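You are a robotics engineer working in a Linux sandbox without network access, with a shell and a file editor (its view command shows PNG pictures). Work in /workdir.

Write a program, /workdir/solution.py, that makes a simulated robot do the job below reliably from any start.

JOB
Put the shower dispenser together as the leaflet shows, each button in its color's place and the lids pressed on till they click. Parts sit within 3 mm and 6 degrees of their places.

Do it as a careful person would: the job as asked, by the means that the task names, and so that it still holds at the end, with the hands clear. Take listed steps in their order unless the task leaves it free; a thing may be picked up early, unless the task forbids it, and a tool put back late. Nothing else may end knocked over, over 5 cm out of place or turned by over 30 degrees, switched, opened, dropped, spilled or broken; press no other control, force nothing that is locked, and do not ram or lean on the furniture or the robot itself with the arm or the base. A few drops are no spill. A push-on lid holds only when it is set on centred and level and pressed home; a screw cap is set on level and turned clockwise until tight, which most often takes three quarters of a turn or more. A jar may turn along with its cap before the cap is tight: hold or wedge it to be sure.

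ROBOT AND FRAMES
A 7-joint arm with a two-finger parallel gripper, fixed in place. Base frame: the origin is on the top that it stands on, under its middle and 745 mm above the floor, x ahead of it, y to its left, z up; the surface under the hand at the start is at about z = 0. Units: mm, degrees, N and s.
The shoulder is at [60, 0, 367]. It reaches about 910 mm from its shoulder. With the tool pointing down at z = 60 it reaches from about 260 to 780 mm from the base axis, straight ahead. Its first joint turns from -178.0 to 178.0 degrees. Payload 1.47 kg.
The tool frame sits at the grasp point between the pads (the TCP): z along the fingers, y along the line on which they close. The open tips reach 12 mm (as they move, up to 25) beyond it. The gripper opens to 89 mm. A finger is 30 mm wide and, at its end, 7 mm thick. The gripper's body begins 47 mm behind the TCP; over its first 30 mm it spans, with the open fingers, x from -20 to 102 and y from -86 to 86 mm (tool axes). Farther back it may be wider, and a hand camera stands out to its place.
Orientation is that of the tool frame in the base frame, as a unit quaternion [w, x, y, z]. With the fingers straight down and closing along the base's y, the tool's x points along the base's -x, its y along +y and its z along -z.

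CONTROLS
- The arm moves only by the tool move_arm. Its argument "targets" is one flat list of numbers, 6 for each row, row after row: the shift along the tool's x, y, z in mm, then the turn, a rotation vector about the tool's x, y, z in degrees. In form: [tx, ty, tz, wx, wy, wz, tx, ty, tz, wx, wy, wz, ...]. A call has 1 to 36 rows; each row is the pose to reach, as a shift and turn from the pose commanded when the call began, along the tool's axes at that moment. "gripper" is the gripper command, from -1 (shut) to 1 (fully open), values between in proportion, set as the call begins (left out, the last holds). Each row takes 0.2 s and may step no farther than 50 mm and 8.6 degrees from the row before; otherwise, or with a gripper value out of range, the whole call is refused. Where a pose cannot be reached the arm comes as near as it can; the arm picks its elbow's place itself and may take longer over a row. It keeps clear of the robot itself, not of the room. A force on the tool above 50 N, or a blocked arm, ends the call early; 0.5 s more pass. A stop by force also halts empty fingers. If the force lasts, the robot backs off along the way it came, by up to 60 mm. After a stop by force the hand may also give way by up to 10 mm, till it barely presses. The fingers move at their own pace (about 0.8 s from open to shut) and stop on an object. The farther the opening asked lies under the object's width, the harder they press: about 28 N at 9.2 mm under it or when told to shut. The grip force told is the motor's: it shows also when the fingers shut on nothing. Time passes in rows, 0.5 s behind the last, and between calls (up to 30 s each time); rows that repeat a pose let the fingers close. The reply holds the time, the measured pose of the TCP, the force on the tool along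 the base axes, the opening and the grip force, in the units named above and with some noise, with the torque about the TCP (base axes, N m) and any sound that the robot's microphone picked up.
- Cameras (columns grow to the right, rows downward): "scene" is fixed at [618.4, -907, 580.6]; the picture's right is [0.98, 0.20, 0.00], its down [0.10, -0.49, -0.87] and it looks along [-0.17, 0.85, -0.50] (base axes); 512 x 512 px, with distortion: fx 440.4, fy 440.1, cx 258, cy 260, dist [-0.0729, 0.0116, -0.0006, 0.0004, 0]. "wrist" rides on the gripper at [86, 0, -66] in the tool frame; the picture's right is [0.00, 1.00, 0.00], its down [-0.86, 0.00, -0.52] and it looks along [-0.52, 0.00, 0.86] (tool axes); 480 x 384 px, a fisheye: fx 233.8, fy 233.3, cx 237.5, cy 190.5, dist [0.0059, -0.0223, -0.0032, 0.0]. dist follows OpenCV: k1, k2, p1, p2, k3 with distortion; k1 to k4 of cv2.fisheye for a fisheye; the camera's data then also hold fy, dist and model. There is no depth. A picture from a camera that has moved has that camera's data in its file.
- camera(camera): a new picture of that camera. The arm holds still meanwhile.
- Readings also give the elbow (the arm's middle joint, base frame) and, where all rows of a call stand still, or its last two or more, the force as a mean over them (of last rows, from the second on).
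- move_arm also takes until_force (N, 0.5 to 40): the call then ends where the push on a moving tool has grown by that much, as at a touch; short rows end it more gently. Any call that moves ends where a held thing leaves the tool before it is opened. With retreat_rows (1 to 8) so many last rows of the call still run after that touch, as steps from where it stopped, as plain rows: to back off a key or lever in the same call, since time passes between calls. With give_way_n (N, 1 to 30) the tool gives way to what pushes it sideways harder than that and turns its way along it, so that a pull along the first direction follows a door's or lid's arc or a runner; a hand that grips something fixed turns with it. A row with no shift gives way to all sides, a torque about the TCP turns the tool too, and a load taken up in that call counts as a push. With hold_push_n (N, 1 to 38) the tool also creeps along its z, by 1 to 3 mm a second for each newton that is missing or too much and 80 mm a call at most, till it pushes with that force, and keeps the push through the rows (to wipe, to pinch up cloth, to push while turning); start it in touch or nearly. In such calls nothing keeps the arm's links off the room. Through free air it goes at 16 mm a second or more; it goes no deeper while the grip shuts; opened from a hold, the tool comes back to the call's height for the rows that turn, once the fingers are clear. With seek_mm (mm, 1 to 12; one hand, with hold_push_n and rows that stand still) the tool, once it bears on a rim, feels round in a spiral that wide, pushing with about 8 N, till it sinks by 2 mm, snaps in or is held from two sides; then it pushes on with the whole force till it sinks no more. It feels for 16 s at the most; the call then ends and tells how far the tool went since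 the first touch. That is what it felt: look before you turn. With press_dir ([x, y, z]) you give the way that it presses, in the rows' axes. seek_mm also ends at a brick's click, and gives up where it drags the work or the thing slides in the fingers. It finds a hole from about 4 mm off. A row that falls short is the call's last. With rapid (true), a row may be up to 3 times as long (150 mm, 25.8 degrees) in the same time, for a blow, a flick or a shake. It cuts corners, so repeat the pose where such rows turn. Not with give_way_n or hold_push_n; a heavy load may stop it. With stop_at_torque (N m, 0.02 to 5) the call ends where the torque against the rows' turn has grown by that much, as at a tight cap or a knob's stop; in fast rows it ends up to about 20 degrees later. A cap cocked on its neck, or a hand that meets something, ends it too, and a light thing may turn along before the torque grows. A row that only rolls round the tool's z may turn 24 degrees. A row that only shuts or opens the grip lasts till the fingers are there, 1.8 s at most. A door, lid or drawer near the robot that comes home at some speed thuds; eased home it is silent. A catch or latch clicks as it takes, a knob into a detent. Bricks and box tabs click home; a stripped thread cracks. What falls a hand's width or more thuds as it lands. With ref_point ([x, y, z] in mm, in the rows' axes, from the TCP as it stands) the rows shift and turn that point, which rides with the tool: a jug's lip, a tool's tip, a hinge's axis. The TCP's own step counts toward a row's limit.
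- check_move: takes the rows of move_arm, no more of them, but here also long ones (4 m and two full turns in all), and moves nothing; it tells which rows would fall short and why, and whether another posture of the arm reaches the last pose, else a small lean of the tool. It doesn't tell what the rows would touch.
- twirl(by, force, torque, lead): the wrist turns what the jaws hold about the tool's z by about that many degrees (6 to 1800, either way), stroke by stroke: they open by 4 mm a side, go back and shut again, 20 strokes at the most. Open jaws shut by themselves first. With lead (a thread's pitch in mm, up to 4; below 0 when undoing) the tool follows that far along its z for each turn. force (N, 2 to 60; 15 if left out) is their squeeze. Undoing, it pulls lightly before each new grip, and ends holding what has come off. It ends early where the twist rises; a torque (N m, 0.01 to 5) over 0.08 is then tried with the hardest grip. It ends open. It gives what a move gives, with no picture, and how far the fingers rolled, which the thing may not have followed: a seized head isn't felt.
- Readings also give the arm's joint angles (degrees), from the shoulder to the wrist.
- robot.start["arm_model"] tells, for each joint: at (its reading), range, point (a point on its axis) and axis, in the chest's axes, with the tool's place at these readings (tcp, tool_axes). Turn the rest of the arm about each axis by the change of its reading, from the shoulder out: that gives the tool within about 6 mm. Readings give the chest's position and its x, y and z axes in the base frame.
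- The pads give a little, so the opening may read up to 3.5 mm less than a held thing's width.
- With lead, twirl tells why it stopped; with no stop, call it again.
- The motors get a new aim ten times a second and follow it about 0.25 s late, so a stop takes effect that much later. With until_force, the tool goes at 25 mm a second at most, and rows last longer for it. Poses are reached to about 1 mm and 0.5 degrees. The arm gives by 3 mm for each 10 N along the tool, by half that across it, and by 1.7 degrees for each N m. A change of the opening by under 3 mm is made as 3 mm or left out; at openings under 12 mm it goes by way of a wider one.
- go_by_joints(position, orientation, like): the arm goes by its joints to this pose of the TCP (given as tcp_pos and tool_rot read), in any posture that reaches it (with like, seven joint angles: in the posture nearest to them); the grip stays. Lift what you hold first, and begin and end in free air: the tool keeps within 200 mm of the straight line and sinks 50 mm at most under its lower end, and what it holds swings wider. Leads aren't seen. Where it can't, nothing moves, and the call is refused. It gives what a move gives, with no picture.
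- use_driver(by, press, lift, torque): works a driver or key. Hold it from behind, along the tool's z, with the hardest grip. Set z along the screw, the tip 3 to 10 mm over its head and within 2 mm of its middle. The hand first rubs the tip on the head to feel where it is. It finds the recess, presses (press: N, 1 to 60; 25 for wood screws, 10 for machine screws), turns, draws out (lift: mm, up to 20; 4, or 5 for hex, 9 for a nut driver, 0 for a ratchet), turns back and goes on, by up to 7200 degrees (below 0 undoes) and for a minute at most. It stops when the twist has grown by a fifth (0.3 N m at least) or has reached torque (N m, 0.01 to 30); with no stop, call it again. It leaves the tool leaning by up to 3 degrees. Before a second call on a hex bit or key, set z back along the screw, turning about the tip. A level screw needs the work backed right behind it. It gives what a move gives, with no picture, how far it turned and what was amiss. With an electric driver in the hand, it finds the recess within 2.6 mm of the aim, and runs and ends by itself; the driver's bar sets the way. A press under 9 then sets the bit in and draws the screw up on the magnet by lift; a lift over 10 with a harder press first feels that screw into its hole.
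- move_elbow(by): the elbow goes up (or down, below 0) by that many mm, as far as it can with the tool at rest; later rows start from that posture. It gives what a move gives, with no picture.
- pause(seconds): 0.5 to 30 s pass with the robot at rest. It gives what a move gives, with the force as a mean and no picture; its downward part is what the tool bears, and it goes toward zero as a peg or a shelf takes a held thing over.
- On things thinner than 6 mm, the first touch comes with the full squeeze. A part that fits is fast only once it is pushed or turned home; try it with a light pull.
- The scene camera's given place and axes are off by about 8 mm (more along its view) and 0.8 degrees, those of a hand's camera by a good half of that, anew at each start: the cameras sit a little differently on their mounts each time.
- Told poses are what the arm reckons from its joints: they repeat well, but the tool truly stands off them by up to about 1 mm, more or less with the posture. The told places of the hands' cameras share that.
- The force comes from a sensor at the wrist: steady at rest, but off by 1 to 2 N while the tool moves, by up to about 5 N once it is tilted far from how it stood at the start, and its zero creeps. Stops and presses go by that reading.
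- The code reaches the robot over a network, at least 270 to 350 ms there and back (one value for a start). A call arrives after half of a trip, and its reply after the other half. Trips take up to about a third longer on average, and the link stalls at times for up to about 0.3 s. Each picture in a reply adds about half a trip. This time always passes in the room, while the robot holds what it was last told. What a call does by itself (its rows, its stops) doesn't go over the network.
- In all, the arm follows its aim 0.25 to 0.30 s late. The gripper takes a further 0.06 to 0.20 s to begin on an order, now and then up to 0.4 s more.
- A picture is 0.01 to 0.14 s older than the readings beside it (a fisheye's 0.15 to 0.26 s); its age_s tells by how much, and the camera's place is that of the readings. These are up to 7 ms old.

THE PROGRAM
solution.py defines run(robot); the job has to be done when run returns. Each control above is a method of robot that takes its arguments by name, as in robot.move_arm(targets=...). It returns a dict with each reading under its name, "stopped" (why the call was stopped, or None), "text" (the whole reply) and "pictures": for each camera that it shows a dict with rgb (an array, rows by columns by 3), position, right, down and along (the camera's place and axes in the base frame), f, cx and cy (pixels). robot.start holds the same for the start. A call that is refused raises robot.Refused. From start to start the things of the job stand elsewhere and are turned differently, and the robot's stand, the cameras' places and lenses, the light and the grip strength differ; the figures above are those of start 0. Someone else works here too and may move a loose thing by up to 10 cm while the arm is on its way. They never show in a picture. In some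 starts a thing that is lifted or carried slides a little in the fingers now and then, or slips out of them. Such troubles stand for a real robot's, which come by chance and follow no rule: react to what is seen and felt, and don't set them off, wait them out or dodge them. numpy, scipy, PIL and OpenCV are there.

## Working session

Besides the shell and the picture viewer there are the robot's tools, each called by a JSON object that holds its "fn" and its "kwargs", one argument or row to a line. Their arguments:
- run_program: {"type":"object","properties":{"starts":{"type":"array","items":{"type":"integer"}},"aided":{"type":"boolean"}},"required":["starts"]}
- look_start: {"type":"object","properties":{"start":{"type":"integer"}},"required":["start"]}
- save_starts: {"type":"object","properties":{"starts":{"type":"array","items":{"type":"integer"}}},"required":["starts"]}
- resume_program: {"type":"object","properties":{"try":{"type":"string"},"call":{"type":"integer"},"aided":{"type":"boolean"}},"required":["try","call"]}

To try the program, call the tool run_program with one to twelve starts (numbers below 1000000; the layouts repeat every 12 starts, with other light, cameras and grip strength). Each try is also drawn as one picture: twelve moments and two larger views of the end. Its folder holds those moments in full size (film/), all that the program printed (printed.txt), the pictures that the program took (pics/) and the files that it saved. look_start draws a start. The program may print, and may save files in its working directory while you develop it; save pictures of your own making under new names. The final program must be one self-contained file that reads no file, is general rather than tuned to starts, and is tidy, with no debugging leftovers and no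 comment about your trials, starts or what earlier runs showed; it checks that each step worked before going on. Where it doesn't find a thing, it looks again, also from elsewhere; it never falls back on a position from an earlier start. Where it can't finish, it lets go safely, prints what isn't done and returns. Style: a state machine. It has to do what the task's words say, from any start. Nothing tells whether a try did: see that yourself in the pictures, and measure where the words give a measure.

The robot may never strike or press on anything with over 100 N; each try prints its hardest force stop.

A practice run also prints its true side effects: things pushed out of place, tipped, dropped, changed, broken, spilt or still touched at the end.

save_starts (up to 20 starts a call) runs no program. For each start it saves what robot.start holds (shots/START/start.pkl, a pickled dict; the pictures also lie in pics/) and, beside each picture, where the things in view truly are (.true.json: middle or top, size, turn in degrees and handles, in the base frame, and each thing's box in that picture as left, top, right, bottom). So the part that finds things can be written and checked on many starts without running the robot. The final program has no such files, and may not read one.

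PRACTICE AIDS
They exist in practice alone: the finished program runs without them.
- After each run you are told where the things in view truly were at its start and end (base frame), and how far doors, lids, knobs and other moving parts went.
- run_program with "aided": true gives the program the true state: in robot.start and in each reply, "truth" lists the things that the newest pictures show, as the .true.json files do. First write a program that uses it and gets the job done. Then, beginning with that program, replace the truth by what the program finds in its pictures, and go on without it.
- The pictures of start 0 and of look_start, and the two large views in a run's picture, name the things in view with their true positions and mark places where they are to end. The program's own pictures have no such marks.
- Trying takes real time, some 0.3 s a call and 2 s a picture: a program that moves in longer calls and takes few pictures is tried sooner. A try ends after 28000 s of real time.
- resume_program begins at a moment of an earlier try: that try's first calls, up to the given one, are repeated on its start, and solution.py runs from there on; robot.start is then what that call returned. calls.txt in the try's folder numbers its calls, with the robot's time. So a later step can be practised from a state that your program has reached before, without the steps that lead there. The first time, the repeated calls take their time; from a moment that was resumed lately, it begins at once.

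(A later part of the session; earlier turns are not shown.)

```bash
cd /workdir; cat src/a_geom.py src/b_shapes.py
```

```text
import functools
import itertools
import re

import cv2
import numpy as np
from scipy.spatial import cKDTree
from scipy.spatial.transform import Rotation

# ---------------------------------------------------------------- geometry

X, Y, Z = np.eye(3)


def rot(axis, degrees):
    """Rotation matrices about a coordinate axis (0, 1 or 2)."""
    angle = np.radians(np.asarray(degrees, float))
    i, j = (axis + 1) % 3, (axis + 2) % 3
    R = np.zeros(angle.shape + (3, 3))
    R[..., axis, axis] = 1
    R[..., i, i] = R[..., j, j] = np.cos(angle)
    R[..., j, i] = np.sin(angle)
    R[..., i, j] = -np.sin(angle)
    return R


def turn(vector):
    return Rotation.from_rotvec(vector, degrees=True).as_matrix()


def turn_vector(R):
    return Rotation.from_matrix(R).as_rotvec(degrees=True)


def wrap(degrees):
    return (np.asarray(degrees) + 180.0) % 360.0 - 180.0


def norm(v):
    return np.linalg.norm(v, axis=-1)


def unit(v):
    return v / (norm(v)[..., None] + 1e-12)


class Pose:
    """A rigid placement: a position in mm and a rotation matrix."""

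    def __init__(self, p=(0, 0, 0), R=np.eye(3)):
        self.p = np.array(p, float)
        self.R = np.array(R, float)

    @staticmethod
    def flat(x, y, yaw, z=0.0):
        return Pose((x, y, z), rot(2, yaw))

    def __matmul__(self, other):
        return Pose(self.p + self.R @ other.p, self.R @ other.R)

    def inv(self):
        return Pose(-self.R.T @ self.p, self.R.T)

    def to_world(self, points):
        return np.asarray(points, float) @ self.R.T + self.p

    def to_local(self, points):
        return (np.asarray(points, float) - self.p) @ self.R

    def shifted(self, shift):
        return Pose(self.p + shift, self.R)

    def nudged(self, twist):
        """The pose after a shift and a turn along its own axes."""
        return self @ Pose(twist[:3], turn(twist[3:]))

    def twist_to(self, other):
        step = self.inv() @ other
        return np.concatenate([step.p, turn_vector(step.R)])

    def gap(self, other):
        """Distance in mm and angle in degrees to another pose."""
        twist = self.twist_to(other)
        return norm(twist[:3]), norm(twist[3:])

    @property
    def yaw(self):
        return np.degrees(np.arctan2(self.R[1, 0], self.R[0, 0]))


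def box_distance(points, boxes):
    """Signed distance of points to the nearest of some boxes (rows of x0, x1, y0, y1, z0, z1)."""
    lo, hi = boxes[:, 0:6:2], boxes[:, 1:6:2]
    out = np.abs(points[..., None, :] - (lo + hi) / 2) - (hi - lo) / 2
    return (norm(np.maximum(out, 0)) + np.minimum(out.max(-1), 0)).min(-1)


def sight_blocked(points, eye, boxes, grow):
    """Whether the lines from points to an eye cross any of the boxes, grown by some mm."""
    way = (eye - points)[:, None, :]
    way = np.where(np.abs(way) < 1e-9, 1e-9, way)
    a = (boxes[:, 0:6:2] - grow - points[:, None, :]) / way
    b = (boxes[:, 1:6:2] + grow - points[:, None, :]) / way
    enter, leave = np.minimum(a, b).max(-1), np.maximum(a, b).min(-1)
    return ((enter < leave) & (leave > 0) & (enter < 1)).any(-1)


def box_corners(box):
    return np.array(list(itertools.product(box[0:2], box[2:4], box[4:6])), float)


def grid(*axes):
    return np.stack(np.meshgrid(*axes, indexing="ij"), -1).reshape(-1, len(axes))


# ---------------------------------------------------------------- the kit and the robot's mount


class Shape:
    """A thing made of boxes: rows of x0, x1, y0, y1, z0, z1, edge radius and tone.

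    `bulk` bounds it for collisions. Boxes listed in `plain` give no edges; those in `keys` tell
    which way a square body is turned. `grips` are the pairs of faces that the fingers can take,
    as a closing axis and the box between them; the tips reach `depth` under its top. `rests` are
    the turns after which it lies still. `signs` tell its faces apart: a face's normal, a line of
    points on it, a step to either side, and whether the line stands out from its sides."""

    def __init__(self, name, boxes, bulk, step=3.0, plain=(), keys=(), lowest=0.0, grips=(), depth=0.0, rests=(),
                 signs=(), symmetry=1):
        self.name = name
        self.boxes = np.array(boxes, float)
        self.bulk = np.array(bulk, float)
        self.grips = [(axis, np.array(box, float)) for axis, box in grips]
        self.rests = [turn(vector) for vector in [(0, 0, 0), *rests]]
        self.depth, self.signs, self.symmetry = depth, signs, symmetry
        self.corners = np.concatenate([box_corners(box) for box in self.boxes])
        self.middle = (self.corners.min(0) + self.corners.max(0)) / 2
        self.radius = norm(self.corners - self.middle).max()
        self._sample_edges(step, plain, lowest)
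        self.on_key = np.isin(self.edge // 12, keys)

    def _sample_edges(self, step, plain, lowest):
        samples = []
        for index, box in enumerate(self.boxes):
            if index in plain:
                continue
            same_tone = self.boxes[(self.boxes[:, 7] == box[7]) & (np.arange(len(self.boxes)) != index)]
            for axis, side1, side2 in itertools.product(range(3), (0, 1), (0, 1)):
                i, j = (axis + 1) % 3, (axis + 2) % 3
                low, high = box[2 * axis] + box[6] + 1, box[2 * axis + 1] - box[6] - 1
                count = int((high - low) // step) + 1
                n1, n2 = np.eye(3)[i] * (2 * side1 - 1), np.eye(3)[j] * (2 * side2 - 1)
                edge = (index * 3 + axis) * 4 + side1 * 2 + side2
                for along in (low + high) / 2 + (np.arange(count) - (count - 1) / 2) * step:
                    point = np.zeros(3)
                    point[[axis, i, j]] = along, box[2 * i + side1], box[2 * j + side2]
                    probes = point + 0.7 * np.array([n1 - n2, n2 - n1, n1 + n2])
                    if point[2] >= lowest and (not len(same_tone) or (box_distance(probes, same_tone) > 0).all()):
                        samples.append((point, np.eye(3)[axis], n1, n2, box[6], edge))
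        self.point, self.tangent, self.n1, self.n2, self.rounding, self.edge = map(np.array, zip(*samples))

    def outline(self, eye):
        """Edge points as seen from an eye, and whether each shows as a line and is a contour."""
        to_eye = eye - self.point
        a, b = (to_eye * self.n1).sum(1), (to_eye * self.n2).sum(1)
        contour = a * b < 0
        normal = unit(np.where(contour[:, None], self.n1 * np.abs(b)[:, None] + self.n2 * np.abs(a)[:, None],
                               self.n1 + self.n2))
        crease = (a > 0) & (b > 0) & (self.rounding < 2)
        return self.point + self.rounding[:, None] * (normal - self.n1 - self.n2), contour | crease, contour

    def resting(self, rest, spot, yaw):
        """The pose in which it lies on a level surface in one of its rests, its middle over a spot of that surface."""
        R = rot(2, yaw) @ self.rests[rest]
        return Pose(spot - [*(R @ self.middle)[:2], (self.corners @ R[2]).min()], R)


WHITE, GREY, DARK, CLEAR, TINT = range(5)
BAYS = (-78.0, 0.0, 78.0)
SEAT_Y, SEAT_Z, PLATE_Z = 12.2, 50.0, 12.5
SIDES = [(90, 0, 0), (-90, 0, 0), (0, 90, 0), (0, -90, 0)]
OVER = [(180, 0, 0)]

STAND = Shape(
    "stand",
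    [[-118.5, 118.5, -64, 64, 0, 12.5, 1.5, GREY], [-114.5, 114.5, -11.9, 51.6, 12.5, 49.5, 0.6, WHITE],
     [-114.5, 114.5, 50.6, 62.6, 12.5, 122, 1.9, WHITE]]
    + [[x - 8.5, x + 8.5, 40.1, 43.6, 86, 119, 0, WHITE] for x in BAYS]
    + [[x - 22.7, x + 22.7, -11, 34.6, 50, 56, 0, DARK] for x in BAYS],
    bulk=[[-120, 120, -65, 65, 0, 12], [-114, 114, -12, 51, 0, 50], [-114, 114, 50, 63, 0, 122]]
    + [[x - 8.5, x + 8.5, 39.5, 51, 86, 120] for x in BAYS]
    + [[x - 22.7, x + 22.7, -11, 34.6, 50, 56] for x in BAYS],
    step=4.0, plain=(6, 7, 8), lowest=11.5)
PUMP = Shape(
    "pump",
    [[-20, 20, -20, 20, 0, 34, 0, GREY], [-12, 12, -38, -19, 9, 29.3, 2, GREY],
     [-8, 8, -48, -44.5, 9, 28.5, 0, DARK], [-3, 3, -45, -37, 9, 28, 0, DARK], [-5, 5, -5, 5, 33, 42, 0, WHITE]],
    bulk=[[-20, 20, -20, 20, 0, 34], [-12, 12, -38, -20, 1, 29], [-8, 8, -48, -38, 9, 29], [-6, 6, -6, 6, 34, 42]],
    step=2.0, plain=(3, 4), keys=(1, 2), depth=22,
    rests=SIDES[1:] + [(163, 0, 0), (-152, 0, 0), (0, 152, 0), (0, -152, 0)],
    grips=[(0, [-20, 20, -20, 20, 0, 34]), (1, [-8, 8, -48, 20, 9, 28])],
    signs=[(Z, grid([-3, 3], [-3, 3], [41]), 13 * aside, True) for aside in (X, Y)])
CHAMBER = Shape(
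    "chamber",
    [[-26, 26, -26, 26, 0, 9.3, 0, WHITE], [-26, 26, -26, 26, 9.3, 90, 0, CLEAR],
     [-13.4, -4, 25, 35.4, 0, 35, 0, WHITE], [4, 13.4, 25, 35.4, 0, 35, 0, WHITE]],
    bulk=[[-26, 26, -26, 26, 0, 90], [-13.4, 13.4, 26, 35.4, 0, 35]],
    keys=(2, 3), depth=28, rests=SIDES[:1] + SIDES[2:] + OVER + [(-99.7, 0, 0)],
    grips=[(0, [-26, 26, -26, 26, 0, 90]), (1, [-26, 26, -26, 26, 38, 90])])
LID = Shape(
    "lid",
    [[-26.5, 26.5, -26.5, 26.5, 6.4, 21.4, 3.5, WHITE], [-21.8, 21.8, -21.8, 21.8, 0, 6.6, 0, GREY]],
    bulk=[[-26.5, 26.5, -26.5, 26.5, 6.8, 21], [-22.7, 22.7, -22.7, 22.7, 0, 7]],
    step=2.5, depth=10, rests=SIDES[:1] + OVER, symmetry=4,
    grips=[(0, [-26.5, 26.5, -24, 24, 9, 19]), (1, [-24, 24, -26.5, 26.5, 9, 19])],
    signs=[(side * Z, line + [0, 0, 12 + 9 * side], 24.5 * aside, side < 0) for side in (1, -1)
           for line, aside in ((grid([0], [-12, 0, 12], [0]), X), (grid([-12, 0, 12], [0], [0]), Y))])
BUTTON = Shape(
    "button",
    [[-22, 22, -8, -1.8, 0, 30, 1, TINT], [-22, -3.4, -2, 8, 0, 30, 0, TINT], [3.4, 22, -2, 8, 0, 30, 0, TINT],
     [-4, 4, -2, 8, 22.4, 30, 0, TINT]],
    bulk=[[-22, 22, -8, 8, 0, 30]],
    step=2.0, depth=21, rests=SIDES + OVER,
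    grips=[(0, [-22, 22, -8, 8, 0, 30]), (1, [-22, 22, -8, 8, 0, 30])],
    signs=[(side * Y, grid([0], [8 * side], z), 9 * X, side > 0 and z[0] < 22)
           for side in (1, -1) for z in ([2, 4.5, 7], [11, 15, 19], [25.5, 27.5])]
    + [(side * Z, grid([0], [1, 3.5, 6], [15 + 15 * side]), 14 * X, side < 0) for side in (1, -1)])

LEAFLET = Shape("leaflet", [[-210, 210, 0, 2, 0, 301, 0, WHITE]], bulk=[[-216, 216, -6, 30, -3, 308]], step=8.0)
LEAFLET_ON_EASEL = Pose((0, 1, 4), rot(0, -30))
PLAN_BARS = (81.0, 126.0, 170.0)
EASEL = np.array([[-212, 212, 0, 200, 0, 10], [-212, 212, 80, 200, 0, 130], [-212, 212, 130, 200, 0, 265]], float)

GROUND = np.array([[-3000, 3000, -3000, 3000, -100, 0]], float)
# The robot's plate, pedestal, pole with its flange and head, and foot, in the base frame.
MOUNT = np.array([[-137, 138, -131, 216, 70, 100], [-95, 95, -95, 95, 0, 70], [-128, -78, 147, 197, 100, 800],
                  [-146, -60, 129, 215, 100, 110], [-205, 0, 70, 275, 755, 915], [-35, 123, -63, 63, 100, 170],
                  [0, 120, -60, 60, 170, 400]], float)
```

```bash
cd /workdir; cat src/c_view.py src/d_plan.py
```

```text
# ---------------------------------------------------------------- pictures

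# The wrist camera in the tool frame; its axes are right, down and along.
WRIST_CAMERA = Pose((86.4, 0.0, -67.0), rot(1, -31.1) @ rot(2, 90))


def finger_reach(opening):
    """How far the fingertips stand beyond the TCP."""
    return np.sqrt(55.0 ** 2 - (opening / 2 - 9) ** 2) - 30


def finger_boxes(opening):
    half, tip = opening / 2, finger_reach(opening)
    right = np.array([[-15.7, 15.7, half, half + 7.2, tip - 46, tip],
                      [-9, 9, half, half + 14, tip - 50, tip - 10],
                      [-16, 16, half - 3, half + 19, tip - 62, tip - 39],
                      [-9, 9, half, half + 32, -90, tip - 50],
                      [-9, 9, half, min(half + 48, 86), -90, tip - 58]])
    left = right[:, [0, 1, 3, 2, 4, 5]] * [1, 1, -1, -1, 1, 1]
    return np.concatenate([right, left])


PALM = np.array([[-20, 32, -51, 51, -100, -47], [-37, 38, -51, 51, -152, -90]], float)
FITTINGS = np.array([[70, 108, -17, 17, -100, -56], [35, 80, -7, 7, -128, -80], [-56, -20, -18, 18, -122, -82]], float)


class View:
    """A picture with its camera.

    `mount` corrects the told camera pose along its own axes; its seventh number is how many
    pixels a bright area spills over a black one."""

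    def __init__(self, picture, opening=None, mount=np.zeros(7)):
        self.rgb = np.asarray(picture["rgb"])
        self.size = np.array(self.rgb.shape[1::-1])
        axes = np.array([picture["right"], picture["down"], picture["along"]], float).T
        self.told = Pose(picture["position"], Rotation.from_matrix(axes).as_matrix())
        self.focal = np.array([picture["f"], picture.get("fy", picture["f"])])
        self.centre = np.array([picture["cx"], picture["cy"]])
        self.dist = np.array(picture.get("dist", np.zeros(5)), float)
        self.fisheye = picture.get("model") == "fisheye"
        self.opening = opening
        self.tool = self.told @ WRIST_CAMERA.inv()
        self.smooth = cv2.GaussianBlur(self.rgb.astype(np.float32), (0, 0), 0.6)
        self.set_mount(mount)

    def set_mount(self, mount):
        self.mount = mount
        self.camera = self.told.nudged(mount[:6])
        self.eye = self.camera.p

    def project(self, points, camera=None):
        local = (camera or self.camera).to_local(points)
        k, across, depth = self.dist, local[..., :2], local[..., 2]
        if self.fisheye:
            r = norm(across) + 1e-9
            t = np.arctan2(r, depth)
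            bent = np.where(t < 1.3, t * np.polyval([k[3], k[2], k[1], k[0], 1], t * t), 9.0)
            return across * (bent / r)[..., None] * self.focal + self.centre
        flat = across / np.maximum(depth, 1e-3)[..., None]
        x, y = flat[..., 0], flat[..., 1]
        r2 = np.minimum(x * x + y * y, 2.0)
        skew = np.stack([2 * k[2] * x * y + k[3] * (r2 + 2 * x * x), k[2] * (r2 + 2 * y * y) + 2 * k[3] * x * y], -1)
        bent = flat * np.polyval([k[4], k[1], k[0], 1], r2)[..., None] + np.clip(skew, -0.1, 0.1)
        return np.clip(bent * self.focal + self.centre, -1e4, 1e4)

    def in_frame(self, pixels, border=3):
        inside = ((pixels > border) & (pixels < self.size - 1 - border)).all(-1)
        return inside & (norm(pixels - self.centre) < 0.51 * self.size[0] - border) if self.fisheye else inside

    def behind_hand(self, points, grow):
        if self.opening is None:
            return np.zeros(len(points), bool)
        hand = np.concatenate([finger_boxes(self.opening), PALM + [0, 4, -4, 4, 0, 4]])
        return sight_blocked(self.tool.to_local(points), self.tool.to_local(self.eye), hand, grow)

    def sees(self, points, solids=(), grow=3.0):
        """Which points show in the picture, hidden neither by the hand nor by (pose, boxes) pairs."""
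        seen = self.in_frame(self.project(points))
        seen[seen] = ~self.behind_hand(points[seen], grow)
        for pose, boxes in solids:
            seen[seen] = ~sight_blocked(pose.to_local(points[seen]), pose.to_local(self.eye), boxes, grow)
        return seen

    def sample(self, image, points):
        return sample(image, self.project(points))

    def chroma(self):
        """Per pixel: warmth (red over blue), lean (magenta over green) and brightness, as logarithms."""
        r, g, b = np.log(cv2.GaussianBlur(self.smooth, (0, 0), 0.6) + 8).transpose(2, 0, 1)
        return np.stack([r - b, r + b - 2 * g, (r + g + b) / 3], -1)

    def bare(self):
        """The chroma that the bare wooden top would have at each pixel."""
        chroma = self.chroma
        warmth, lean = chroma[..., 0], chroma[..., 1]
        brown = (warmth > 0.3) & (warmth < 1.3) & (lean > -0.15) & (lean < 0.35)
        if brown.mean() < 0.01:
            return np.broadcast_to(np.float32([0.7, 0.05, 4.4]), chroma.shape)
        typical = np.median(chroma[brown & (warmth >= np.percentile(warmth[brown], 30))], 0)
        expected = np.broadcast_to(typical, chroma.shape)
        for _ in range(3):
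            ratio = warmth / expected[..., 0]
            wood = (ratio > 0.72) & (ratio < 1.4) & (np.abs(lean - expected[..., 1]) < 0.15)
            wood = cv2.erode(wood.astype(np.float32), np.ones((5, 5)))
            weight = cv2.blur(cv2.blur(wood, (35, 35)), (35, 35))[..., None]
            total = cv2.blur(cv2.blur(chroma * wood[..., None], (35, 35)), (35, 35))
            expected = (total + 0.02 * typical) / (weight + 0.02)
        return expected

    def foreign(self):
        """Per pixel, from 0 where it shows bare wood to 1 where it shows something else."""
        ratio = self.chroma[..., 0] / self.bare[..., 0]
        _, lean, brightness = (self.chroma - self.bare).transpose(2, 0, 1)
        signs = [(0.85 - ratio) / 0.3, (ratio - 1.3) / 0.3, (np.abs(lean) - 0.12) / 0.15, (brightness - 0.3) / 0.25]
        return np.clip(np.max(signs, 0), 0, 1).astype(np.float32)

    def vivid(self):
        """Per pixel, from 0 for wood and greys to 1 for a strong colour."""
        warmth, lean = self.chroma[..., 0], self.chroma[..., 1] - self.bare[..., 1]
        signs = [(warmth / self.bare[..., 0] - 1.25) / 0.3, (np.abs(lean) - 0.2) / 0.2, (-warmth - 0.4) / 0.3]
        return np.clip(np.max(signs, 0), 0, 1).astype(np.float32)

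    def unlike_wall(self):
        """Per pixel, 1 where it is too green or too blue to show a wall."""
        return ((self.chroma[..., 0] < -0.25) | (self.chroma[..., 1] - self.bare[..., 1] < -0.25)).astype(np.float32)


def sample(image, pixels, how=cv2.INTER_LINEAR):
    """Values of an image at an array of pixel positions."""
    flat = pixels.reshape(-1, 2).astype(np.float32)
    padded = np.concatenate([flat, np.zeros((512 - len(flat) % 512, 2), np.float32)]).reshape(-1, 512, 2)
    values = cv2.remap(image, padded, None, how, borderMode=cv2.BORDER_REPLICATE)
    return values.reshape((-1,) + image.shape[2:])[:len(flat)].reshape(pixels.shape[:-1] + image.shape[2:])


# ---------------------------------------------------------------- kinematics and clearance

SHOULDER = np.array([60.0, 0.0, 367.0])
UPPER_ARM = np.array([52.5, 0.0, 293.0])
FOREARM = np.array([77.5, 0.0, -342.5])
WRIST_TO_TCP = np.array([76.0, 0.0, -246.8])
JOINT_LOW = np.array([-175.0, -116, -175, -3, -175, -95, -175])
JOINT_HIGH = np.array([175.0, 118, 175, 181, 175, 178, 175])
CHANCE = np.random.default_rng()
FLIP = np.diag([1.0, -1.0, -1.0])
LINK_BOXES = [np.array([[-35, 90, -55, 55, 130, 335]], float), np.array([[-45, 120, -55, 55, -385, 50]], float),
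              np.array([[-45, 118, -50, 50, -100, 60]], float)]


def tool_axes(heading, lean=0.0):
    """Fingers down, the camera looking towards `heading`; `lean` tips the fingers that way too."""
    return rot(2, heading) @ rot(1, -lean) @ np.diag([-1.0, 1.0, -1.0])


def link_frames(q):
    """Origins and axes of the upper arm, forearm, wrist and tool for rows of joint angles."""
    upper = rot(2, q[:, 0]) @ rot(1, q[:, 1]) @ rot(2, q[:, 2])
    fore = upper @ rot(1, q[:, 3] - 180)
    hand = fore @ rot(2, -q[:, 4]) @ rot(1, q[:, 5])
    elbow = SHOULDER + upper @ UPPER_ARM
    wrist = elbow + fore @ FOREARM
    return [(np.tile(SHOULDER, (len(q), 1)), upper), (elbow, fore), (wrist, hand),
            (wrist + hand @ WRIST_TO_TCP, hand @ rot(2, -q[:, 6]) @ FLIP)]


def tool_at(q):
    origins, axes = link_frames(np.array([q]))[-1]
    return Pose(origins[0], axes[0])


def postures(tool):
    """Joint angles that reach a tool pose, found for a sweep of the last joint, and how awkward they are."""
    q7 = np.arange(-168.0, 169.0, 3.0)
    hand = tool.R @ FLIP @ rot(2, q7)
    span = tool.p - hand @ WRIST_TO_TCP - SHOULDER
    a, b = norm(UPPER_ARM), norm(FOREARM)
    cosine = (a * a + b * b - norm(span) ** 2) / (2 * a * b)
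    q7, hand, span, cosine = (v[np.abs(cosine) < 1] for v in (q7, hand, span, cosine))
    bend = np.degrees(np.arccos(cosine) - np.arcsin(UPPER_ARM[0] / a) - np.arcsin(FOREARM[0] / b))
    fore = rot(1, -bend)
    line = unit(UPPER_ARM + fore @ FOREARM)
    side = np.cross(Y, line)
    span, pitch_axis = unit(span), hand[:, :, 1]
    along = (pitch_axis * span).sum(1)
    across = pitch_axis - along[:, None] * span
    k = -(fore[:, :, 2] * line).sum(1) * along / ((fore[:, :, 2] * side).sum(1) * norm(across) + 1e-9)
    up = unit(Z - span * span[:, 2:])
    found, swivels = [], []
    for sign in (1, -1):
        out = k[:, None] * unit(across) + sign * np.sqrt(np.maximum(1 - k * k, 0))[:, None] * np.cross(span, unit(across))
        upper = np.stack([out, np.cross(span, out), span], -1) @ np.stack([side, np.cross(line, side), line], -2)
        wrist = np.swapaxes(upper @ fore, 1, 2) @ hand
        q1, q2, q3, q5, q6 = np.degrees([
            np.arctan2(upper[:, 1, 2], upper[:, 0, 2]), np.arccos(np.clip(upper[:, 2, 2], -1, 1)),
            np.arctan2(upper[:, 2, 1], -upper[:, 2, 0]), np.arctan2(wrist[:, 0, 1], wrist[:, 1, 1]),
            np.arctan2(-wrist[:, 2, 0], wrist[:, 2, 2])])
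        swivel = np.degrees(np.arccos(np.clip(-(out * up).sum(1), -1, 1)))
        for shoulder in ([q1, q2, q3], [wrap(q1 + 180), -q2, wrap(q3 + 180)]):
            found.append(np.stack([*shoulder, 180 - bend, q5, q6, q7], 1)[np.abs(k) <= 1])
            swivels.append(swivel[np.abs(k) <= 1])
    q, swivel = np.concatenate(found), np.concatenate(swivels)
    room = np.minimum(q - JOINT_LOW, JOINT_HIGH - q)
    cost = ((swivel / 35) ** 2 + (np.maximum(22 - room, 0) ** 2).sum(1) / 150 + (q[:, 2] / 110) ** 2
            + (q[:, 4] / 110) ** 2 + (np.maximum(45 - q[:, 3], 0) / 15) ** 2 + np.clip(6 - np.abs(q[:, 5]) / 6, 0, 3)
            + (q[:, 5] < 0))
    usable = (room > 4).all(1) & (swivel < 75) & (q[:, 3] > 27)
    order = np.argsort(cost[usable])
    return q[usable][order], cost[usable][order]


def placed_boxes(origins, axes, boxes):
    """Centres, axes and half sizes of boxes that ride on each of several frames."""
    centres = origins[:, None] + np.einsum("nij,kj->nki", axes, (boxes[:, 0:6:2] + boxes[:, 1:6:2]) / 2)
    halves = np.tile((boxes[:, 1:6:2] - boxes[:, 0:6:2]) / 2, (len(origins), 1))
    return centres.reshape(-1, 3), np.repeat(axes, len(boxes), 0), halves


class Obstacles:
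    """Boxes to keep off, from (pose, boxes, margin) triples."""

    FAR = 60.0

    def __init__(self, solids):
        self.solids = list(solids)
        parts = [placed_boxes(pose.p[None], pose.R[None], boxes) for pose, boxes, _ in self.solids]
        self.centres, self.axes, self.halves = (np.concatenate(column) for column in zip(*parts))
        self.margins = np.concatenate([np.full(len(boxes), margin) for _, boxes, margin in self.solids])

    def clearance(self, origins, axes, boxes):
        """For each frame, the least gap (by separating axes) between its boxes and the obstacles."""
        centres, frames, halves = placed_boxes(origins, axes, boxes)
        offset = np.einsum("abi,bij->abj", centres[:, None] - self.centres, self.axes)
        rough = norm(np.maximum(np.abs(offset) - self.halves, 0)) - norm(halves)[:, None] - self.margins
        a, b = np.nonzero(rough < self.FAR)
        t, mine, theirs = offset[a, b], halves[a], self.halves[b]
        R = np.swapaxes(self.axes[b], 1, 2) @ frames[a]
        own = np.swapaxes(R, 1, 2)
        crosses = np.cross(np.eye(3)[None, :, None], own[:, None]).reshape(-1, 9, 3)
        tests = unit(np.concatenate([np.broadcast_to(np.eye(3), own.shape), own, crosses], 1))
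        gaps = np.abs(tests @ t[..., None]) - np.abs(tests) @ theirs[..., None] - np.abs(tests @ R) @ mine[..., None]
        gaps = np.where(norm(tests) > 0.5, gaps[..., 0], -np.inf).max(1) - self.margins[b]
        least = np.full(len(origins), self.FAR)
        np.minimum.at(least, a // len(boxes), gaps)
        return least

    def hand_clearance(self, origins, axes, opening, load=None):
        """The same for the hand at some tool frames; `load` is a held shape and its pose in the tool."""
        least = self.clearance(origins, axes, np.concatenate([finger_boxes(opening), PALM, FITTINGS]))
        if load:
            shape, held = load
            least = np.minimum(least, self.clearance(origins + axes @ held.p, axes @ held.R, shape.bulk))
        return least

    def tool_clearance(self, tools, opening, load=None):
        return self.hand_clearance(np.array([t.p for t in tools]), np.array([t.R for t in tools]), opening, load).min()

    def link_clearance(self, q):
        frames = link_frames(q)
        return np.min([self.clearance(*frame, boxes) for frame, boxes in zip(frames, LINK_BOXES)], 0)

    def reach(self, tool, near=None):
        """Postures for a tool pose whose links stay clear, one of each family, the easiest first, with costs."""
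        q, cost = postures(tool)
        if near is not None and len(q):
            apart = posture_gap(q, near)
            q, cost = q[apart < 50], (cost + (apart / 25) ** 2)[apart < 50]
        if not len(q):
            return []
        clear = self.link_clearance(q)
        cost = np.where(clear > 0, cost + (np.maximum(30 - clear, 0) / 15) ** 2, np.inf)
        found = []
        while cost.min() < np.inf and len(found) < 6:
            best = cost.argmin()
            found.append((q[best], cost[best]))
            cost[np.abs(q - q[best]).max(1) < 100] = np.inf
        return found

    def joint_path(self, start, goal, opening, load, allowed):
        """A free path through `allowed` postures, from two trees grown towards each other, or None.

        With a load it keeps low, so that a part that slips does not fall far."""
        ends = np.array([start, goal])
        hand_margin = min(15.0, self.hand_clearance(*link_frames(ends)[-1], opening, load).min() - 4)
        link_margin = min(8.0, self.link_clearance(ends).min() - 4)

        def advance(a, b, obstacles=self):
            """The postures on the line from a to b as far as it is free, and whether that is all the way."""
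            q = np.linspace(a, b, int(joint_travel(a, b) / 25) + 2)[1:]
            for first in range(0, len(q), 12):
                some = q[first:first + 12]
                clear = ((obstacles.hand_clearance(*link_frames(some)[-1], opening, load) > hand_margin)
                         & (obstacles.link_clearance(some) > link_margin) & allowed(some))
                if not clear.all():
                    return q[:first + clear.argmin()], False
            return q, True

        if not allowed(ends).all():
            return None
        path = [start, goal]
        if not advance(start, goal)[1]:
            found = itertools.takewhile(bool, (grown(ends, advance) for _ in range(3 if load else 1)))
            path = min((shortened(way, lambda a, b: advance(a, b)[1]) for way in found),
                       key=lambda way: joint_travel(np.array(way[:-1]), way[1:]).sum(), default=None)
        if path and load:
            wide = Obstacles((pose, boxes, margin + 20 * (boxes is not GROUND)) for pose, boxes, margin in self.solids)
            path = sunk(path, lambda a, b: advance(a, b, wide)[1])
        return path


class Tree:
    """Postures that are joined to a root by free lines."""

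    def __init__(self, root, advance):
        self.nodes, self.parents, self.advance = root[None], [None], advance

    def grow(self, aim):
        """Grows from the nearest node towards a posture; returns whether it got there."""
        parent = joint_travel(self.nodes, aim).argmin()
        line, arrived = self.advance(self.nodes[parent], aim)
        for node in line[::-8][::-1] if arrived else line[-2::-8][::-1]:
            self.nodes = np.vstack([self.nodes, node])
            self.parents.append(parent)
            parent = len(self.nodes) - 1
        return arrived

    def branch(self):
        """The postures from the newest node to the root."""
        chain = [len(self.nodes) - 1]
        while chain[-1]:
            chain.append(self.parents[chain[-1]])
        return list(self.nodes[chain])


def easy_postures(ends, count=900):
    """Random postures: all round the shoulder with the fingers down, and about the line between two postures."""
    q = CHANCE.uniform([-172, -45, 0, 70, 0, 0, ends[:, 6].min()], [172, 40, 0, 172, 0, 0, ends[:, 6].max()], (count, 7))
    q[:, 2] = CHANCE.normal(0, 35, count)
    down = link_frames(q)[1][1][:, 2]
    q[:, 4], q[:, 5] = np.degrees([np.arctan2(-down[:, 1], down[:, 0]), np.arccos(down[:, 2])])
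    between = ends[0] + np.clip(CHANCE.uniform(-0.3, 1.3, (count, 1)), 0, 1) * (ends[1] - ends[0])
    between += CHANCE.normal(0, [1, 1, 1, 1, 0.7, 1, 0.7], (count, 7)) * np.linspace(10, 35, count)[:, None]
    q = np.stack([between, q], 1).reshape(-1, 7)
    return q[((q > JOINT_LOW) & (q < JOINT_HIGH)).all(1)]


def grown(ends, advance):
    """A path on which two trees from two postures meet, or None."""
    trees = [Tree(end, advance) for end in ends]
    for aim in easy_postures(ends):
        small, large = sorted(trees, key=lambda tree: len(tree.nodes))
        count = len(small.nodes)
        small.grow(aim)
        if len(small.nodes) > count and large.grow(small.nodes[-1]):
            return trees[0].branch()[::-1] + trees[1].branch()[1:]
    return None


def shortened(path, free):
    """A path pulled tighter: its corners are drawn towards the line between their neighbours, or left out."""
    for _ in range(4):
        for k in range(len(path) - 2, 0, -1):
            before, corner, after = path[k - 1:k + 2]
            if free(before, after):
                del path[k]
                continue
            share = joint_travel(before, corner) / (joint_travel(before, corner) + joint_travel(corner, after))
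            pull = before + share * (after - before) - corner
            for mask in (0.5, np.arange(7) >= 4, np.arange(7) == 6, 0.6 * (np.arange(7) % 2), 0.6 * (np.arange(7) % 2 == 0)):
                if free(before, path[k] + mask * pull) and free(path[k] + mask * pull, after):
                    path[k], pull = path[k] + mask * pull, (1 - mask) * pull
    return path


def lowered(q, drop):
    """A posture near by that holds the tool lower, or the same posture if there is none."""
    goal, low = tool_at(q).shifted(-drop * Z), q
    for _ in range(4):
        tool = tool_at(low)
        J = np.array([tool.twist_to(tool_at(low + step)) for step in np.eye(7)]).T
        low = low + np.linalg.pinv(J, 1e-3) @ tool.twist_to(goal)
    within = (low > JOINT_LOW + 4).all() and (low < JOINT_HIGH - 4).all() and low[3] > 27
    return low if within and np.abs(low - q).max() < 25 and max(tool_at(low).gap(goal)) < 5 else q


def sunk(path, free):
    """A path that is drawn down wherever there is room under it."""
    nodes = [path[0]]
    for start, end in zip(path, path[1:]):
        tcp = link_frames(np.linspace(start, end, 9))[-1][0]
        nodes += list(np.linspace(start, end, int(norm(np.diff(tcp, axis=0)).sum() / 110) + 2)[1:])
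    for drop in (50, 50, 50, 25, 25, 12):
        for k in range(1, len(nodes) - 1):
            low = lowered(nodes[k], drop)
            if free(nodes[k - 1], low) and free(low, nodes[k + 1]):
                nodes[k] = low
    for k in range(len(nodes) - 2, 0, -1):
        before, node, after = nodes[k - 1:k + 2]
        straight = joint_travel(before, node) + joint_travel(node, after) < joint_travel(before, after) + 0.01
        if straight or tool_at((before + after) / 2).p[2] < tool_at(node).p[2] + 20 and free(before, after):
            del nodes[k]
    return nodes


def posture_gap(q, other):
    """The largest joint difference; joints 1 and 3 count as one while they line up."""
    step = q - other
    apart = np.abs(step)
    apart[:, 0] = np.abs(step[:, 0] + step[:, 2] * np.cos(np.radians(other[1])))
    apart[:, 2] *= max(abs(np.sin(np.radians(other[1]))), 0.3)
    return apart.max(1)


def joint_travel(start, end):
    """A rough bound in mm on how far the hand moves between two postures."""
    return norm((end - start) * [9, 9, 7, 8, 4, 5, 2])
```

```bash
cd /workdir; cat src/e_arm.py src/f_table.py src/g_fit.py
```

```text
# ---------------------------------------------------------------- the arm


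EVERYWHERE = np.zeros(3), np.inf


def around(point):
    return point * [1, 1, 0], 220.0


class Setback(Exception):
    """A step did not work out; `focus` is the centre and radius of what needs a new look, if anything."""

    def __init__(self, reason, focus=None):
        super().__init__(reason)
        self.focus = focus


class Arm:
    """Moves the robot in the base frame and keeps its latest readings.

    `load` is the held shape with its pose in the tool frame, or None. `clicked` is set when a snap is heard."""

    WIDE = 88.9

    def __init__(self, robot):
        self.robot = robot
        self.mount = np.zeros(7)
        self.load = None
        self.grip_width = 0.0
        self.clicked = False
        self.take_readings(robot.start)

    def take_readings(self, reply):
        w, x, y, z = reply["tool_rot"]
        self.pose = Pose(reply["tcp_pos"], Rotation.from_quat([x, y, z, w]).as_matrix())
        self.joints = np.array(reply["joint angles"], float)
        self.opening = float(reply["width"])
        self.force = np.array(reply["ft_force"], float)
        self.clicked |= bool(re.search("heard:.*(snap|click)", reply["text"]))
        if self.load and self.opening < self.grip_width - 5:
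            name, self.load = self.load[0].name, None
            raise Setback(f"the {name} slipped out of the fingers", around(self.pose.p))
        return reply["stopped"]

    def rows(self, target, step):
        twist = self.pose.twist_to(target)
        count = int(np.clip(np.ceil(norm(twist[:3]) / step), 1, 30))
        count = int(max(count, np.ceil(norm(twist[:3]) / 48), np.ceil(norm(twist[3:]) / 8)))
        return [twist * (k + 1) / count for k in range(count)]

    def move(self, target, step=25.0, settle=1, opening=None, **options):
        """A straight move; returns why it was stopped, or None."""
        rows = self.rows(target, step)
        if opening is not None:
            options["gripper"] = float(np.clip(2 * opening / self.WIDE - 1, -1, 1))
        return self.take_readings(self.robot.move_arm(targets=np.ravel(rows + rows[-1:] * settle).tolist(), **options))

    def can_run(self, rows):
        return "would fall short: row" not in self.robot.check_move(targets=np.ravel(rows).tolist())["text"]

    def reach(self, target, **options):
        """A straight move that has to arrive."""
        stopped = self.move(target, **options)
        distance, angle = self.pose.gap(target)
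        if distance > 5 or angle > 3:
            raise Setback(f"the arm fell {distance:.0f} mm short ({stopped})", around(self.pose.p))

    def shift(self, shift):
        """A short step without any turn, after which the force is read at rest."""
        return self.take_readings(self.robot.move_arm(targets=[*(shift @ self.pose.R).tolist(), 0, 0, 0] * 3))

    def set_opening(self, opening):
        self.move(self.pose, settle=4, opening=opening)

    def follow(self, path):
        """Goes along a joint path in legs short enough to stay near their straight lines.

        Returns the posture at which that failed, or None."""
        for start, end in zip(path, path[1:]):
            for q in np.linspace(start, end, self.legs(start, end) + 1)[1:]:
                before, tool = self.pose, tool_at(q)
                x, y, z, w = Rotation.from_matrix(tool.R).as_quat().tolist()
                try:
                    reply = self.robot.go_by_joints(position=tool.p.tolist(), orientation=[w, x, y, z], like=q.tolist())
                    if self.take_readings(reply) and self.pose.gap(tool)[0] > 5:
                        self.give_up_way(before, reply["stopped"])
                except self.robot.Refused:
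                    if not self.trace(q):
                        return q
                if posture_gap(self.joints[None], q)[0] > (40 if np.allclose(q, path[-1]) else 15):
                    return q
        return None

    def give_up_way(self, before, reason):
        """Backs off a little towards where the hand came from."""
        back = before.p - self.pose.p
        self.move(self.pose.shifted(unit(back) * min(norm(back), 40)), step=10)
        raise Setback(f"the arm was stopped on its way ({reason})", around(self.pose.p))

    def trace(self, q):
        """Takes the tool along the curve that it would follow if the joints went straight to a posture near by."""
        if np.abs(q - self.joints)[:6].max() > 100:
            return False
        count = int(max(joint_travel(self.joints, q) / 20, np.abs(q - self.joints).sum() / 6)) + 1
        tools = [tool_at(between) for between in np.linspace(self.joints, q, count + 1)[1:]]
        for first in range(0, count, 20):
            before, rows = self.pose, [self.pose.twist_to(tool) for tool in tools[first:first + 20]]
            if not self.can_run(rows):
                return False
            if stopped := self.take_readings(self.robot.move_arm(targets=np.ravel(rows).tolist())):
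                self.give_up_way(before, stopped)
        return True

    @staticmethod
    def legs(start, end):
        for count in range(1, 8):
            tcp = link_frames(np.linspace(start, end, 2 * count + 1))[-1][0]
            bulge = tcp[1::2] - (tcp[:-1:2] + tcp[2::2]) / 2
            if norm(bulge).max() < 90 and bulge[:, 2].min() > -25:
                break
        return count

    def look(self):
        view = View(self.robot.camera(camera="wrist")["pictures"]["wrist"], self.opening, self.mount)
        self.pose = view.tool
        return view


# ---------------------------------------------------------------- the table top

BASE = Pose()
SURVEY_HEIGHT = 470.0


class TableMap:
    """Where the wooden top lies and where things stand on it, gathered from several pictures."""

    CELL, HALF = 5.0, 1100.0

    def __init__(self):
        axis = np.arange(-self.HALF, self.HALF + 1, self.CELL)
        self.shape = (len(axis), len(axis))
        self.points = grid(axis, axis, [2.0])
        self.wood = np.zeros(len(self.points), bool)
        self.open = np.zeros(len(self.points), bool)
        self.frame, self.half = BASE, np.zeros(2)
        self.forget()

    def forget(self):
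        """Drops what is known of the things on the top."""
        self.covered = np.ones(len(self.points), np.float32)
        self.looks = np.zeros(len(self.points))

    def add(self, view, solids):
        slant = norm(self.points[:, :2] - view.eye[:2]) / view.eye[2]
        cells = np.flatnonzero(slant < (2.2 if view.fisheye else 5.0))
        cells = cells[view.sees(self.points[cells], solids)]
        self.wood[cells] |= view.sample(view.foreign, self.points[cells]) < 0.3
        self.open[cells] |= view.sample(view.unlike_wall, self.points[cells]) > 0.5
        if view.fisheye:
            cells = cells[slant[cells] < 1.2]
            foreign = view.sample(cv2.dilate(view.foreign, np.ones((3, 3))), self.points[cells])
            self.covered[cells] = np.minimum(self.covered[cells], foreign)
            self.looks[cells] += 1
        self._outline()

    def _outline(self):
        wood = cv2.morphologyEx(self.wood.reshape(self.shape).astype(np.uint8), cv2.MORPH_OPEN, np.ones((7, 7)))
        _, labels = cv2.connectedComponents(cv2.dilate(wood, np.ones((9, 9))))
        labels = labels.ravel() * wood.ravel()
        near = labels[(norm(self.points) < 700) & (labels > 0)]
        if not len(near):
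            return
        top = self.points[labels == np.bincount(near).argmax(), :2]
        _, _, angle = cv2.minAreaRect(top.astype(np.float32))
        local = top @ rot(2, angle)[:2, :2]
        low, high = np.percentile(local, [0.3, 99.7], axis=0)
        self.frame = Pose.flat(0, 0, angle) @ Pose((*(low + high) / 2, 0))
        self.half = (high - low) / 2

    def match(self, inside, outside, free):
        """The pose at which the box `inside` lies best on covered, `free` cells and the box `outside` on wood."""
        known = (self.looks > 0) & (self.inset(self.points) > 0)
        covered = np.where(known, np.where(free, 2 * self.covered - 1, -1), 0).astype(np.float32).reshape(self.shape)
        wood = np.where(known, 1 - self.covered, 0).astype(np.float32).reshape(self.shape)
        axis = np.arange(-280, 281, self.CELL)
        offsets, best = grid(axis, axis, [1.0]), (-np.inf, None)
        for yaw in range(0, 360, 3):
            core, rim = (box_distance(offsets @ rot(2, yaw), np.array([[*box, 0, 2.0]])) < 0 for box in (inside, outside))
            kernels = [(k / k.sum()).astype(np.float32).reshape(len(axis), -1) for k in (core, rim & ~core)]
            score = (cv2.filter2D(covered, -1, kernels[0]) + 0.5 * cv2.filter2D(wood, -1, kernels[1])).ravel()
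            if score.max() > best[0]:
                best = score.max(), Pose.flat(*self.points[score.argmax(), :2], yaw)
        return best[1]

    def inset(self, points):
        """How far points lie inside the table's edges."""
        return (self.half - np.abs(self.frame.to_local(points)[..., :2])).min(-1)

    def surround(self):
        """Low boxes all round the top, which hide whatever shows past its edges."""
        (x, y), far = self.half, 3000.0
        return self.frame, np.array([[x, far, -far, far, -9, 3], [-far, -x, -far, far, -9, 3],
                                     [-far, far, y, far, -9, 3], [-far, far, -far, -y, -9, 3]])

    def walls(self):
        """Boxes beyond the edges: a wall right there, unless the floor or another table was seen past the edge."""
        plate, seen = self.frame.to_local(box_corners(MOUNT[0])), self.frame.to_local(self.points[self.open])
        walls = []
        for axis, sign in itertools.product((0, 1), (-1, 1)):
            beyond = sign * seen[:, axis] - self.half[axis]
            past = (beyond > 100) & (beyond < 200) & (np.abs(seen[:, 1 - axis]) < self.half[1 - axis])
            clear = past.sum() * self.CELL ** 2 > 15000
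            if (sign * plate[:, axis]).max() > self.half[axis] - 30:
                limits = [(450 if clear else 280, 2000)]
            else:
                limits = [(50, 290), (170, 2000)] if clear else [(15, 2000)]
            for gap, height in limits:
                box = np.array([-3000.0, 3000, -3000, 3000, -100, height])
                box[2 * axis:2 * axis + 2] = sorted([sign * (self.half[axis] + gap), sign * 3000])
                walls.append(box)
        return np.array(walls)

    def survey_poses(self, focus, radius, solids):
        """Overhead tool poses with the area in mm^2 that each would show of the top not yet seen twice, best first."""
        wanted = (self.looks < 2) & (self.inset(self.points) > 20) & (norm(self.points - focus) < radius)
        points = self.points[wanted & (norm(self.points - SHOULDER * X) < 920)][::23]
        choices = []
        for bearing, reach in itertools.product(range(0, 360, 15), (260, 330, 450, 600, 720)):
            R = tool_axes(bearing + 180, -31.0 if reach > 400 else -18.0)
            eye = SHOULDER * X + rot(2, bearing) @ X * reach + SURVEY_HEIGHT * Z
            tool = Pose(eye - R @ WRIST_CAMERA.p, R)
            sight = (tool @ WRIST_CAMERA).to_local(points)
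            slope = sight[:, :2] / np.maximum(sight[:, 2:], 1)
            slant = norm(points[:, :2] - eye[:2]) / eye[2]
            seen = (slant < 1.0) & (slope[:, 1] > -0.95) & (slope[:, 1] < 0.45)
            for pose, boxes in solids:
                seen[seen] = ~sight_blocked(pose.to_local(points[seen]), pose.to_local(eye), boxes, 3.0)
            if self.inset(eye) > 0:
                choices.append(((1.2 - 0.4 * slant[seen]).sum() * 23 * self.CELL ** 2, tool))
        return sorted(choices, key=lambda choice: -choice[0])


# ---------------------------------------------------------------- fitting shapes to edges

ON_TABLE = np.array([10.0, 10.0, 0.4, 0.15, 0.15, 15.0])
FLAT = np.array([10.0, 10.0, 0.005, 0.002, 0.002, 15.0])
MOUNT_SPREAD = np.array([4.0, 4.0, 7.0, 0.5, 0.5, 0.5, 1.0])
VIEW_SPREAD = np.array([0.3, 0.3, 0.3, 0.05, 0.05, 0.05])
WIDE_REACHES = (8, 6, 4, 3, 2, 1.5)


class Marks:
    """The edges found in a picture, within `reach` pixels of where a shape's own edges should show."""

    def __init__(self, view, shape, pose, reach, solids=()):
        eye = pose.to_local(view.eye)
        points, facing, contour = shape.outline(eye)
        shown = np.flatnonzero(facing)
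        shown = shown[~sight_blocked(shape.point[shown], eye, shape.boxes, -0.15)]
        shown = shown[view.sees(pose.to_world(points[shown]), solids, grow=1.5)]
        pixels = view.project(pose.to_world(points[shown]))
        along = view.project(pose.to_world(points[shown] + shape.tangent[shown])) - pixels
        normal = unit(along)[:, ::-1] * [1, -1]
        keep = (norm(along) > 0.25 * view.focal[0] / norm(points[shown] - eye)) & view.in_frame(pixels, reach + 3)
        keep &= ~self._crowded(pixels, normal, shape.edge[shown], contour[shown])
        self.view, self.index = view, shown[keep]
        self.points, self.normal, self.contour = points[self.index], normal[keep], contour[self.index]
        self.offset, self.strength, self.contrast = self._search(view.smooth, pixels[keep], self.normal, reach)
        self.found = pixels[keep] + self.normal * self.offset[:, None]

    @staticmethod
    def _crowded(pixels, normal, edge, contour):
        """Marks too close beside another edge to be told from it; a contour prevails over a crease."""
        crowded = np.zeros(len(pixels), bool)
        a, b = cKDTree(pixels).query_pairs(5.0, output_type="ndarray").T
        gap = np.abs(((pixels[a] - pixels[b]) * normal[a]).sum(1))
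        beside = (edge[a] != edge[b]) & (np.abs((normal[a] * normal[b]).sum(1)) > 0.8) & (gap < 2.5)
        crowded[a[beside & ~contour[a]]] = crowded[b[beside & ~contour[b]]] = True
        return crowded

    @staticmethod
    def _search(image, pixels, normal, reach):
        steps = np.arange(-reach - 2, reach + 2.01, 0.25)
        line = pixels[:, None] + normal[:, None] * steps[:, None]
        aside = (normal[:, ::-1] * [1, -1])[:, None]
        profile = sum(sample(image, line + k * aside, cv2.INTER_CUBIC) for k in (-1, 0, 1)) / 3
        slope, steps = norm(profile[:, 4:] - profile[:, :-4]), steps[2:-2]
        peaks = (slope[:, 1:-1] >= slope[:, :-2]) & (slope[:, 1:-1] > slope[:, 2:]) & (np.abs(steps[1:-1]) <= reach)
        merit = peaks * slope[:, 1:-1] * np.exp(-1.1 * (steps[1:-1] / reach) ** 2)
        rows, best = np.arange(len(pixels))[:, None], merit.argmax(1)[:, None] + 1
        window = np.clip(best + np.arange(-5, 6), 0, len(steps) - 1)
        weight = np.maximum(slope[rows, window] - 0.5 * slope[rows, best], 0) + 1e-9
        sides = profile[rows, np.clip(best + [-5, 9], 0, len(steps) + 3)].mean(-1) + 10
        strength = slope[rows, best][:, 0] / (sides.mean(1) + 30) * (merit.max(1) > 0)
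        return (weight * steps[window]).sum(1) / weight.sum(1), strength, (sides[:, 1] - sides[:, 0]) / sides.sum(1)

    @property
    def weight(self):
        return np.clip((self.strength - 0.04) / 0.2, 0, 1)

    @property
    def agreement(self):
        """Per mark, from 0 to 1: how clearly an edge shows right where it should."""
        miss = self.offset + self.view.mount[6] * self.contrast
        return np.clip((self.strength - 0.03) / 0.09, 0, 1) * np.exp(-0.5 * (miss / 0.9) ** 2)

    def linearise(self, pose, camera, spill):
        """Residuals in pixels, their gradients by the marks' places, and those places."""
        world = pose.to_world(self.points)
        moved = self.view.project(world[:, None] + np.vstack([np.zeros(3), 0.1 * np.eye(3)]), camera)
        across = ((moved - self.found[:, None]) * self.normal[:, None]).sum(-1)
        return across[:, 0] - spill * self.contrast, (across[:, 1:] - across[:, :1]) / 0.1, world


def twist_gradient(gradient, world, frame):
    """Gradients by a shift and a turn of points along the axes of a frame."""
    local = gradient @ frame.R
    return np.hstack([local, np.radians(np.cross(frame.to_local(world), local))])


def agreement(shape, pose, views, solids=()):
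    """The share of a shape's visible contours that show in the pictures, and how many marks there are."""
    marks = [Marks(view, shape, pose, 2.0, solids) for view in views]
    values = np.concatenate([m.agreement[m.contour] for m in marks])
    return values.sum() / (len(values) + 3), len(values)


def fit(shape, pose, views, solids=(), spread=ON_TABLE, frame=None, reaches=(4, 3, 2, 1.5), calibrate=False):
    """The pose that lays a shape's edges best on those in the pictures.

    It may shift and turn along the axes of `frame` by about `spread`. With `calibrate` the
    camera's mount is fitted too, and set in the views."""
    frame = frame or Pose(pose.to_world(shape.middle) * [1, 1, 0])
    relative, mount = frame.inv() @ pose, views[0].mount
    prior = np.concatenate([np.zeros(6), mount * (not calibrate), np.zeros(6 * len(views))])
    spreads = np.concatenate([spread, MOUNT_SPREAD if calibrate else [1e-3] * 6 + [0.2],
                              np.tile(VIEW_SPREAD if len(views) > 1 else [1e-3] * 6, len(views))])
    x = np.concatenate([np.zeros(6), mount, np.zeros(6 * len(views))])
    for reach in reaches:
        marks = [Marks(view, shape, frame.nudged(x[:6]) @ relative, reach, solids) for view in views]
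        for _ in range(3):
            moved = frame.nudged(x[:6])
            matrix, vector = np.diag(spreads ** -2.0), (x - prior) / spreads ** 2
            for k, mark in enumerate(marks):
                columns = np.r_[0:13, 13 + 6 * k:19 + 6 * k]
                camera = mark.view.told.nudged(x[6:12]).nudged(x[columns[13:]])
                residual, gradient, world = mark.linearise(moved @ relative, camera, x[12])
                by_camera = -twist_gradient(gradient, world, camera)
                J = np.hstack([twist_gradient(gradient, world, moved), by_camera, -mark.contrast[:, None], by_camera])
                weight = mark.weight / (1 + (residual / (0.4 * reach)) ** 2) ** 2
                matrix[np.ix_(columns, columns)] += J.T @ (J * weight[:, None])
                vector[columns] += J.T @ (weight * residual)
            x = x - np.linalg.solve(matrix, vector)
        if calibrate:
            for view in views:
                view.set_mount(x[6:13])
    return frame.nudged(x[:6]) @ relative
```

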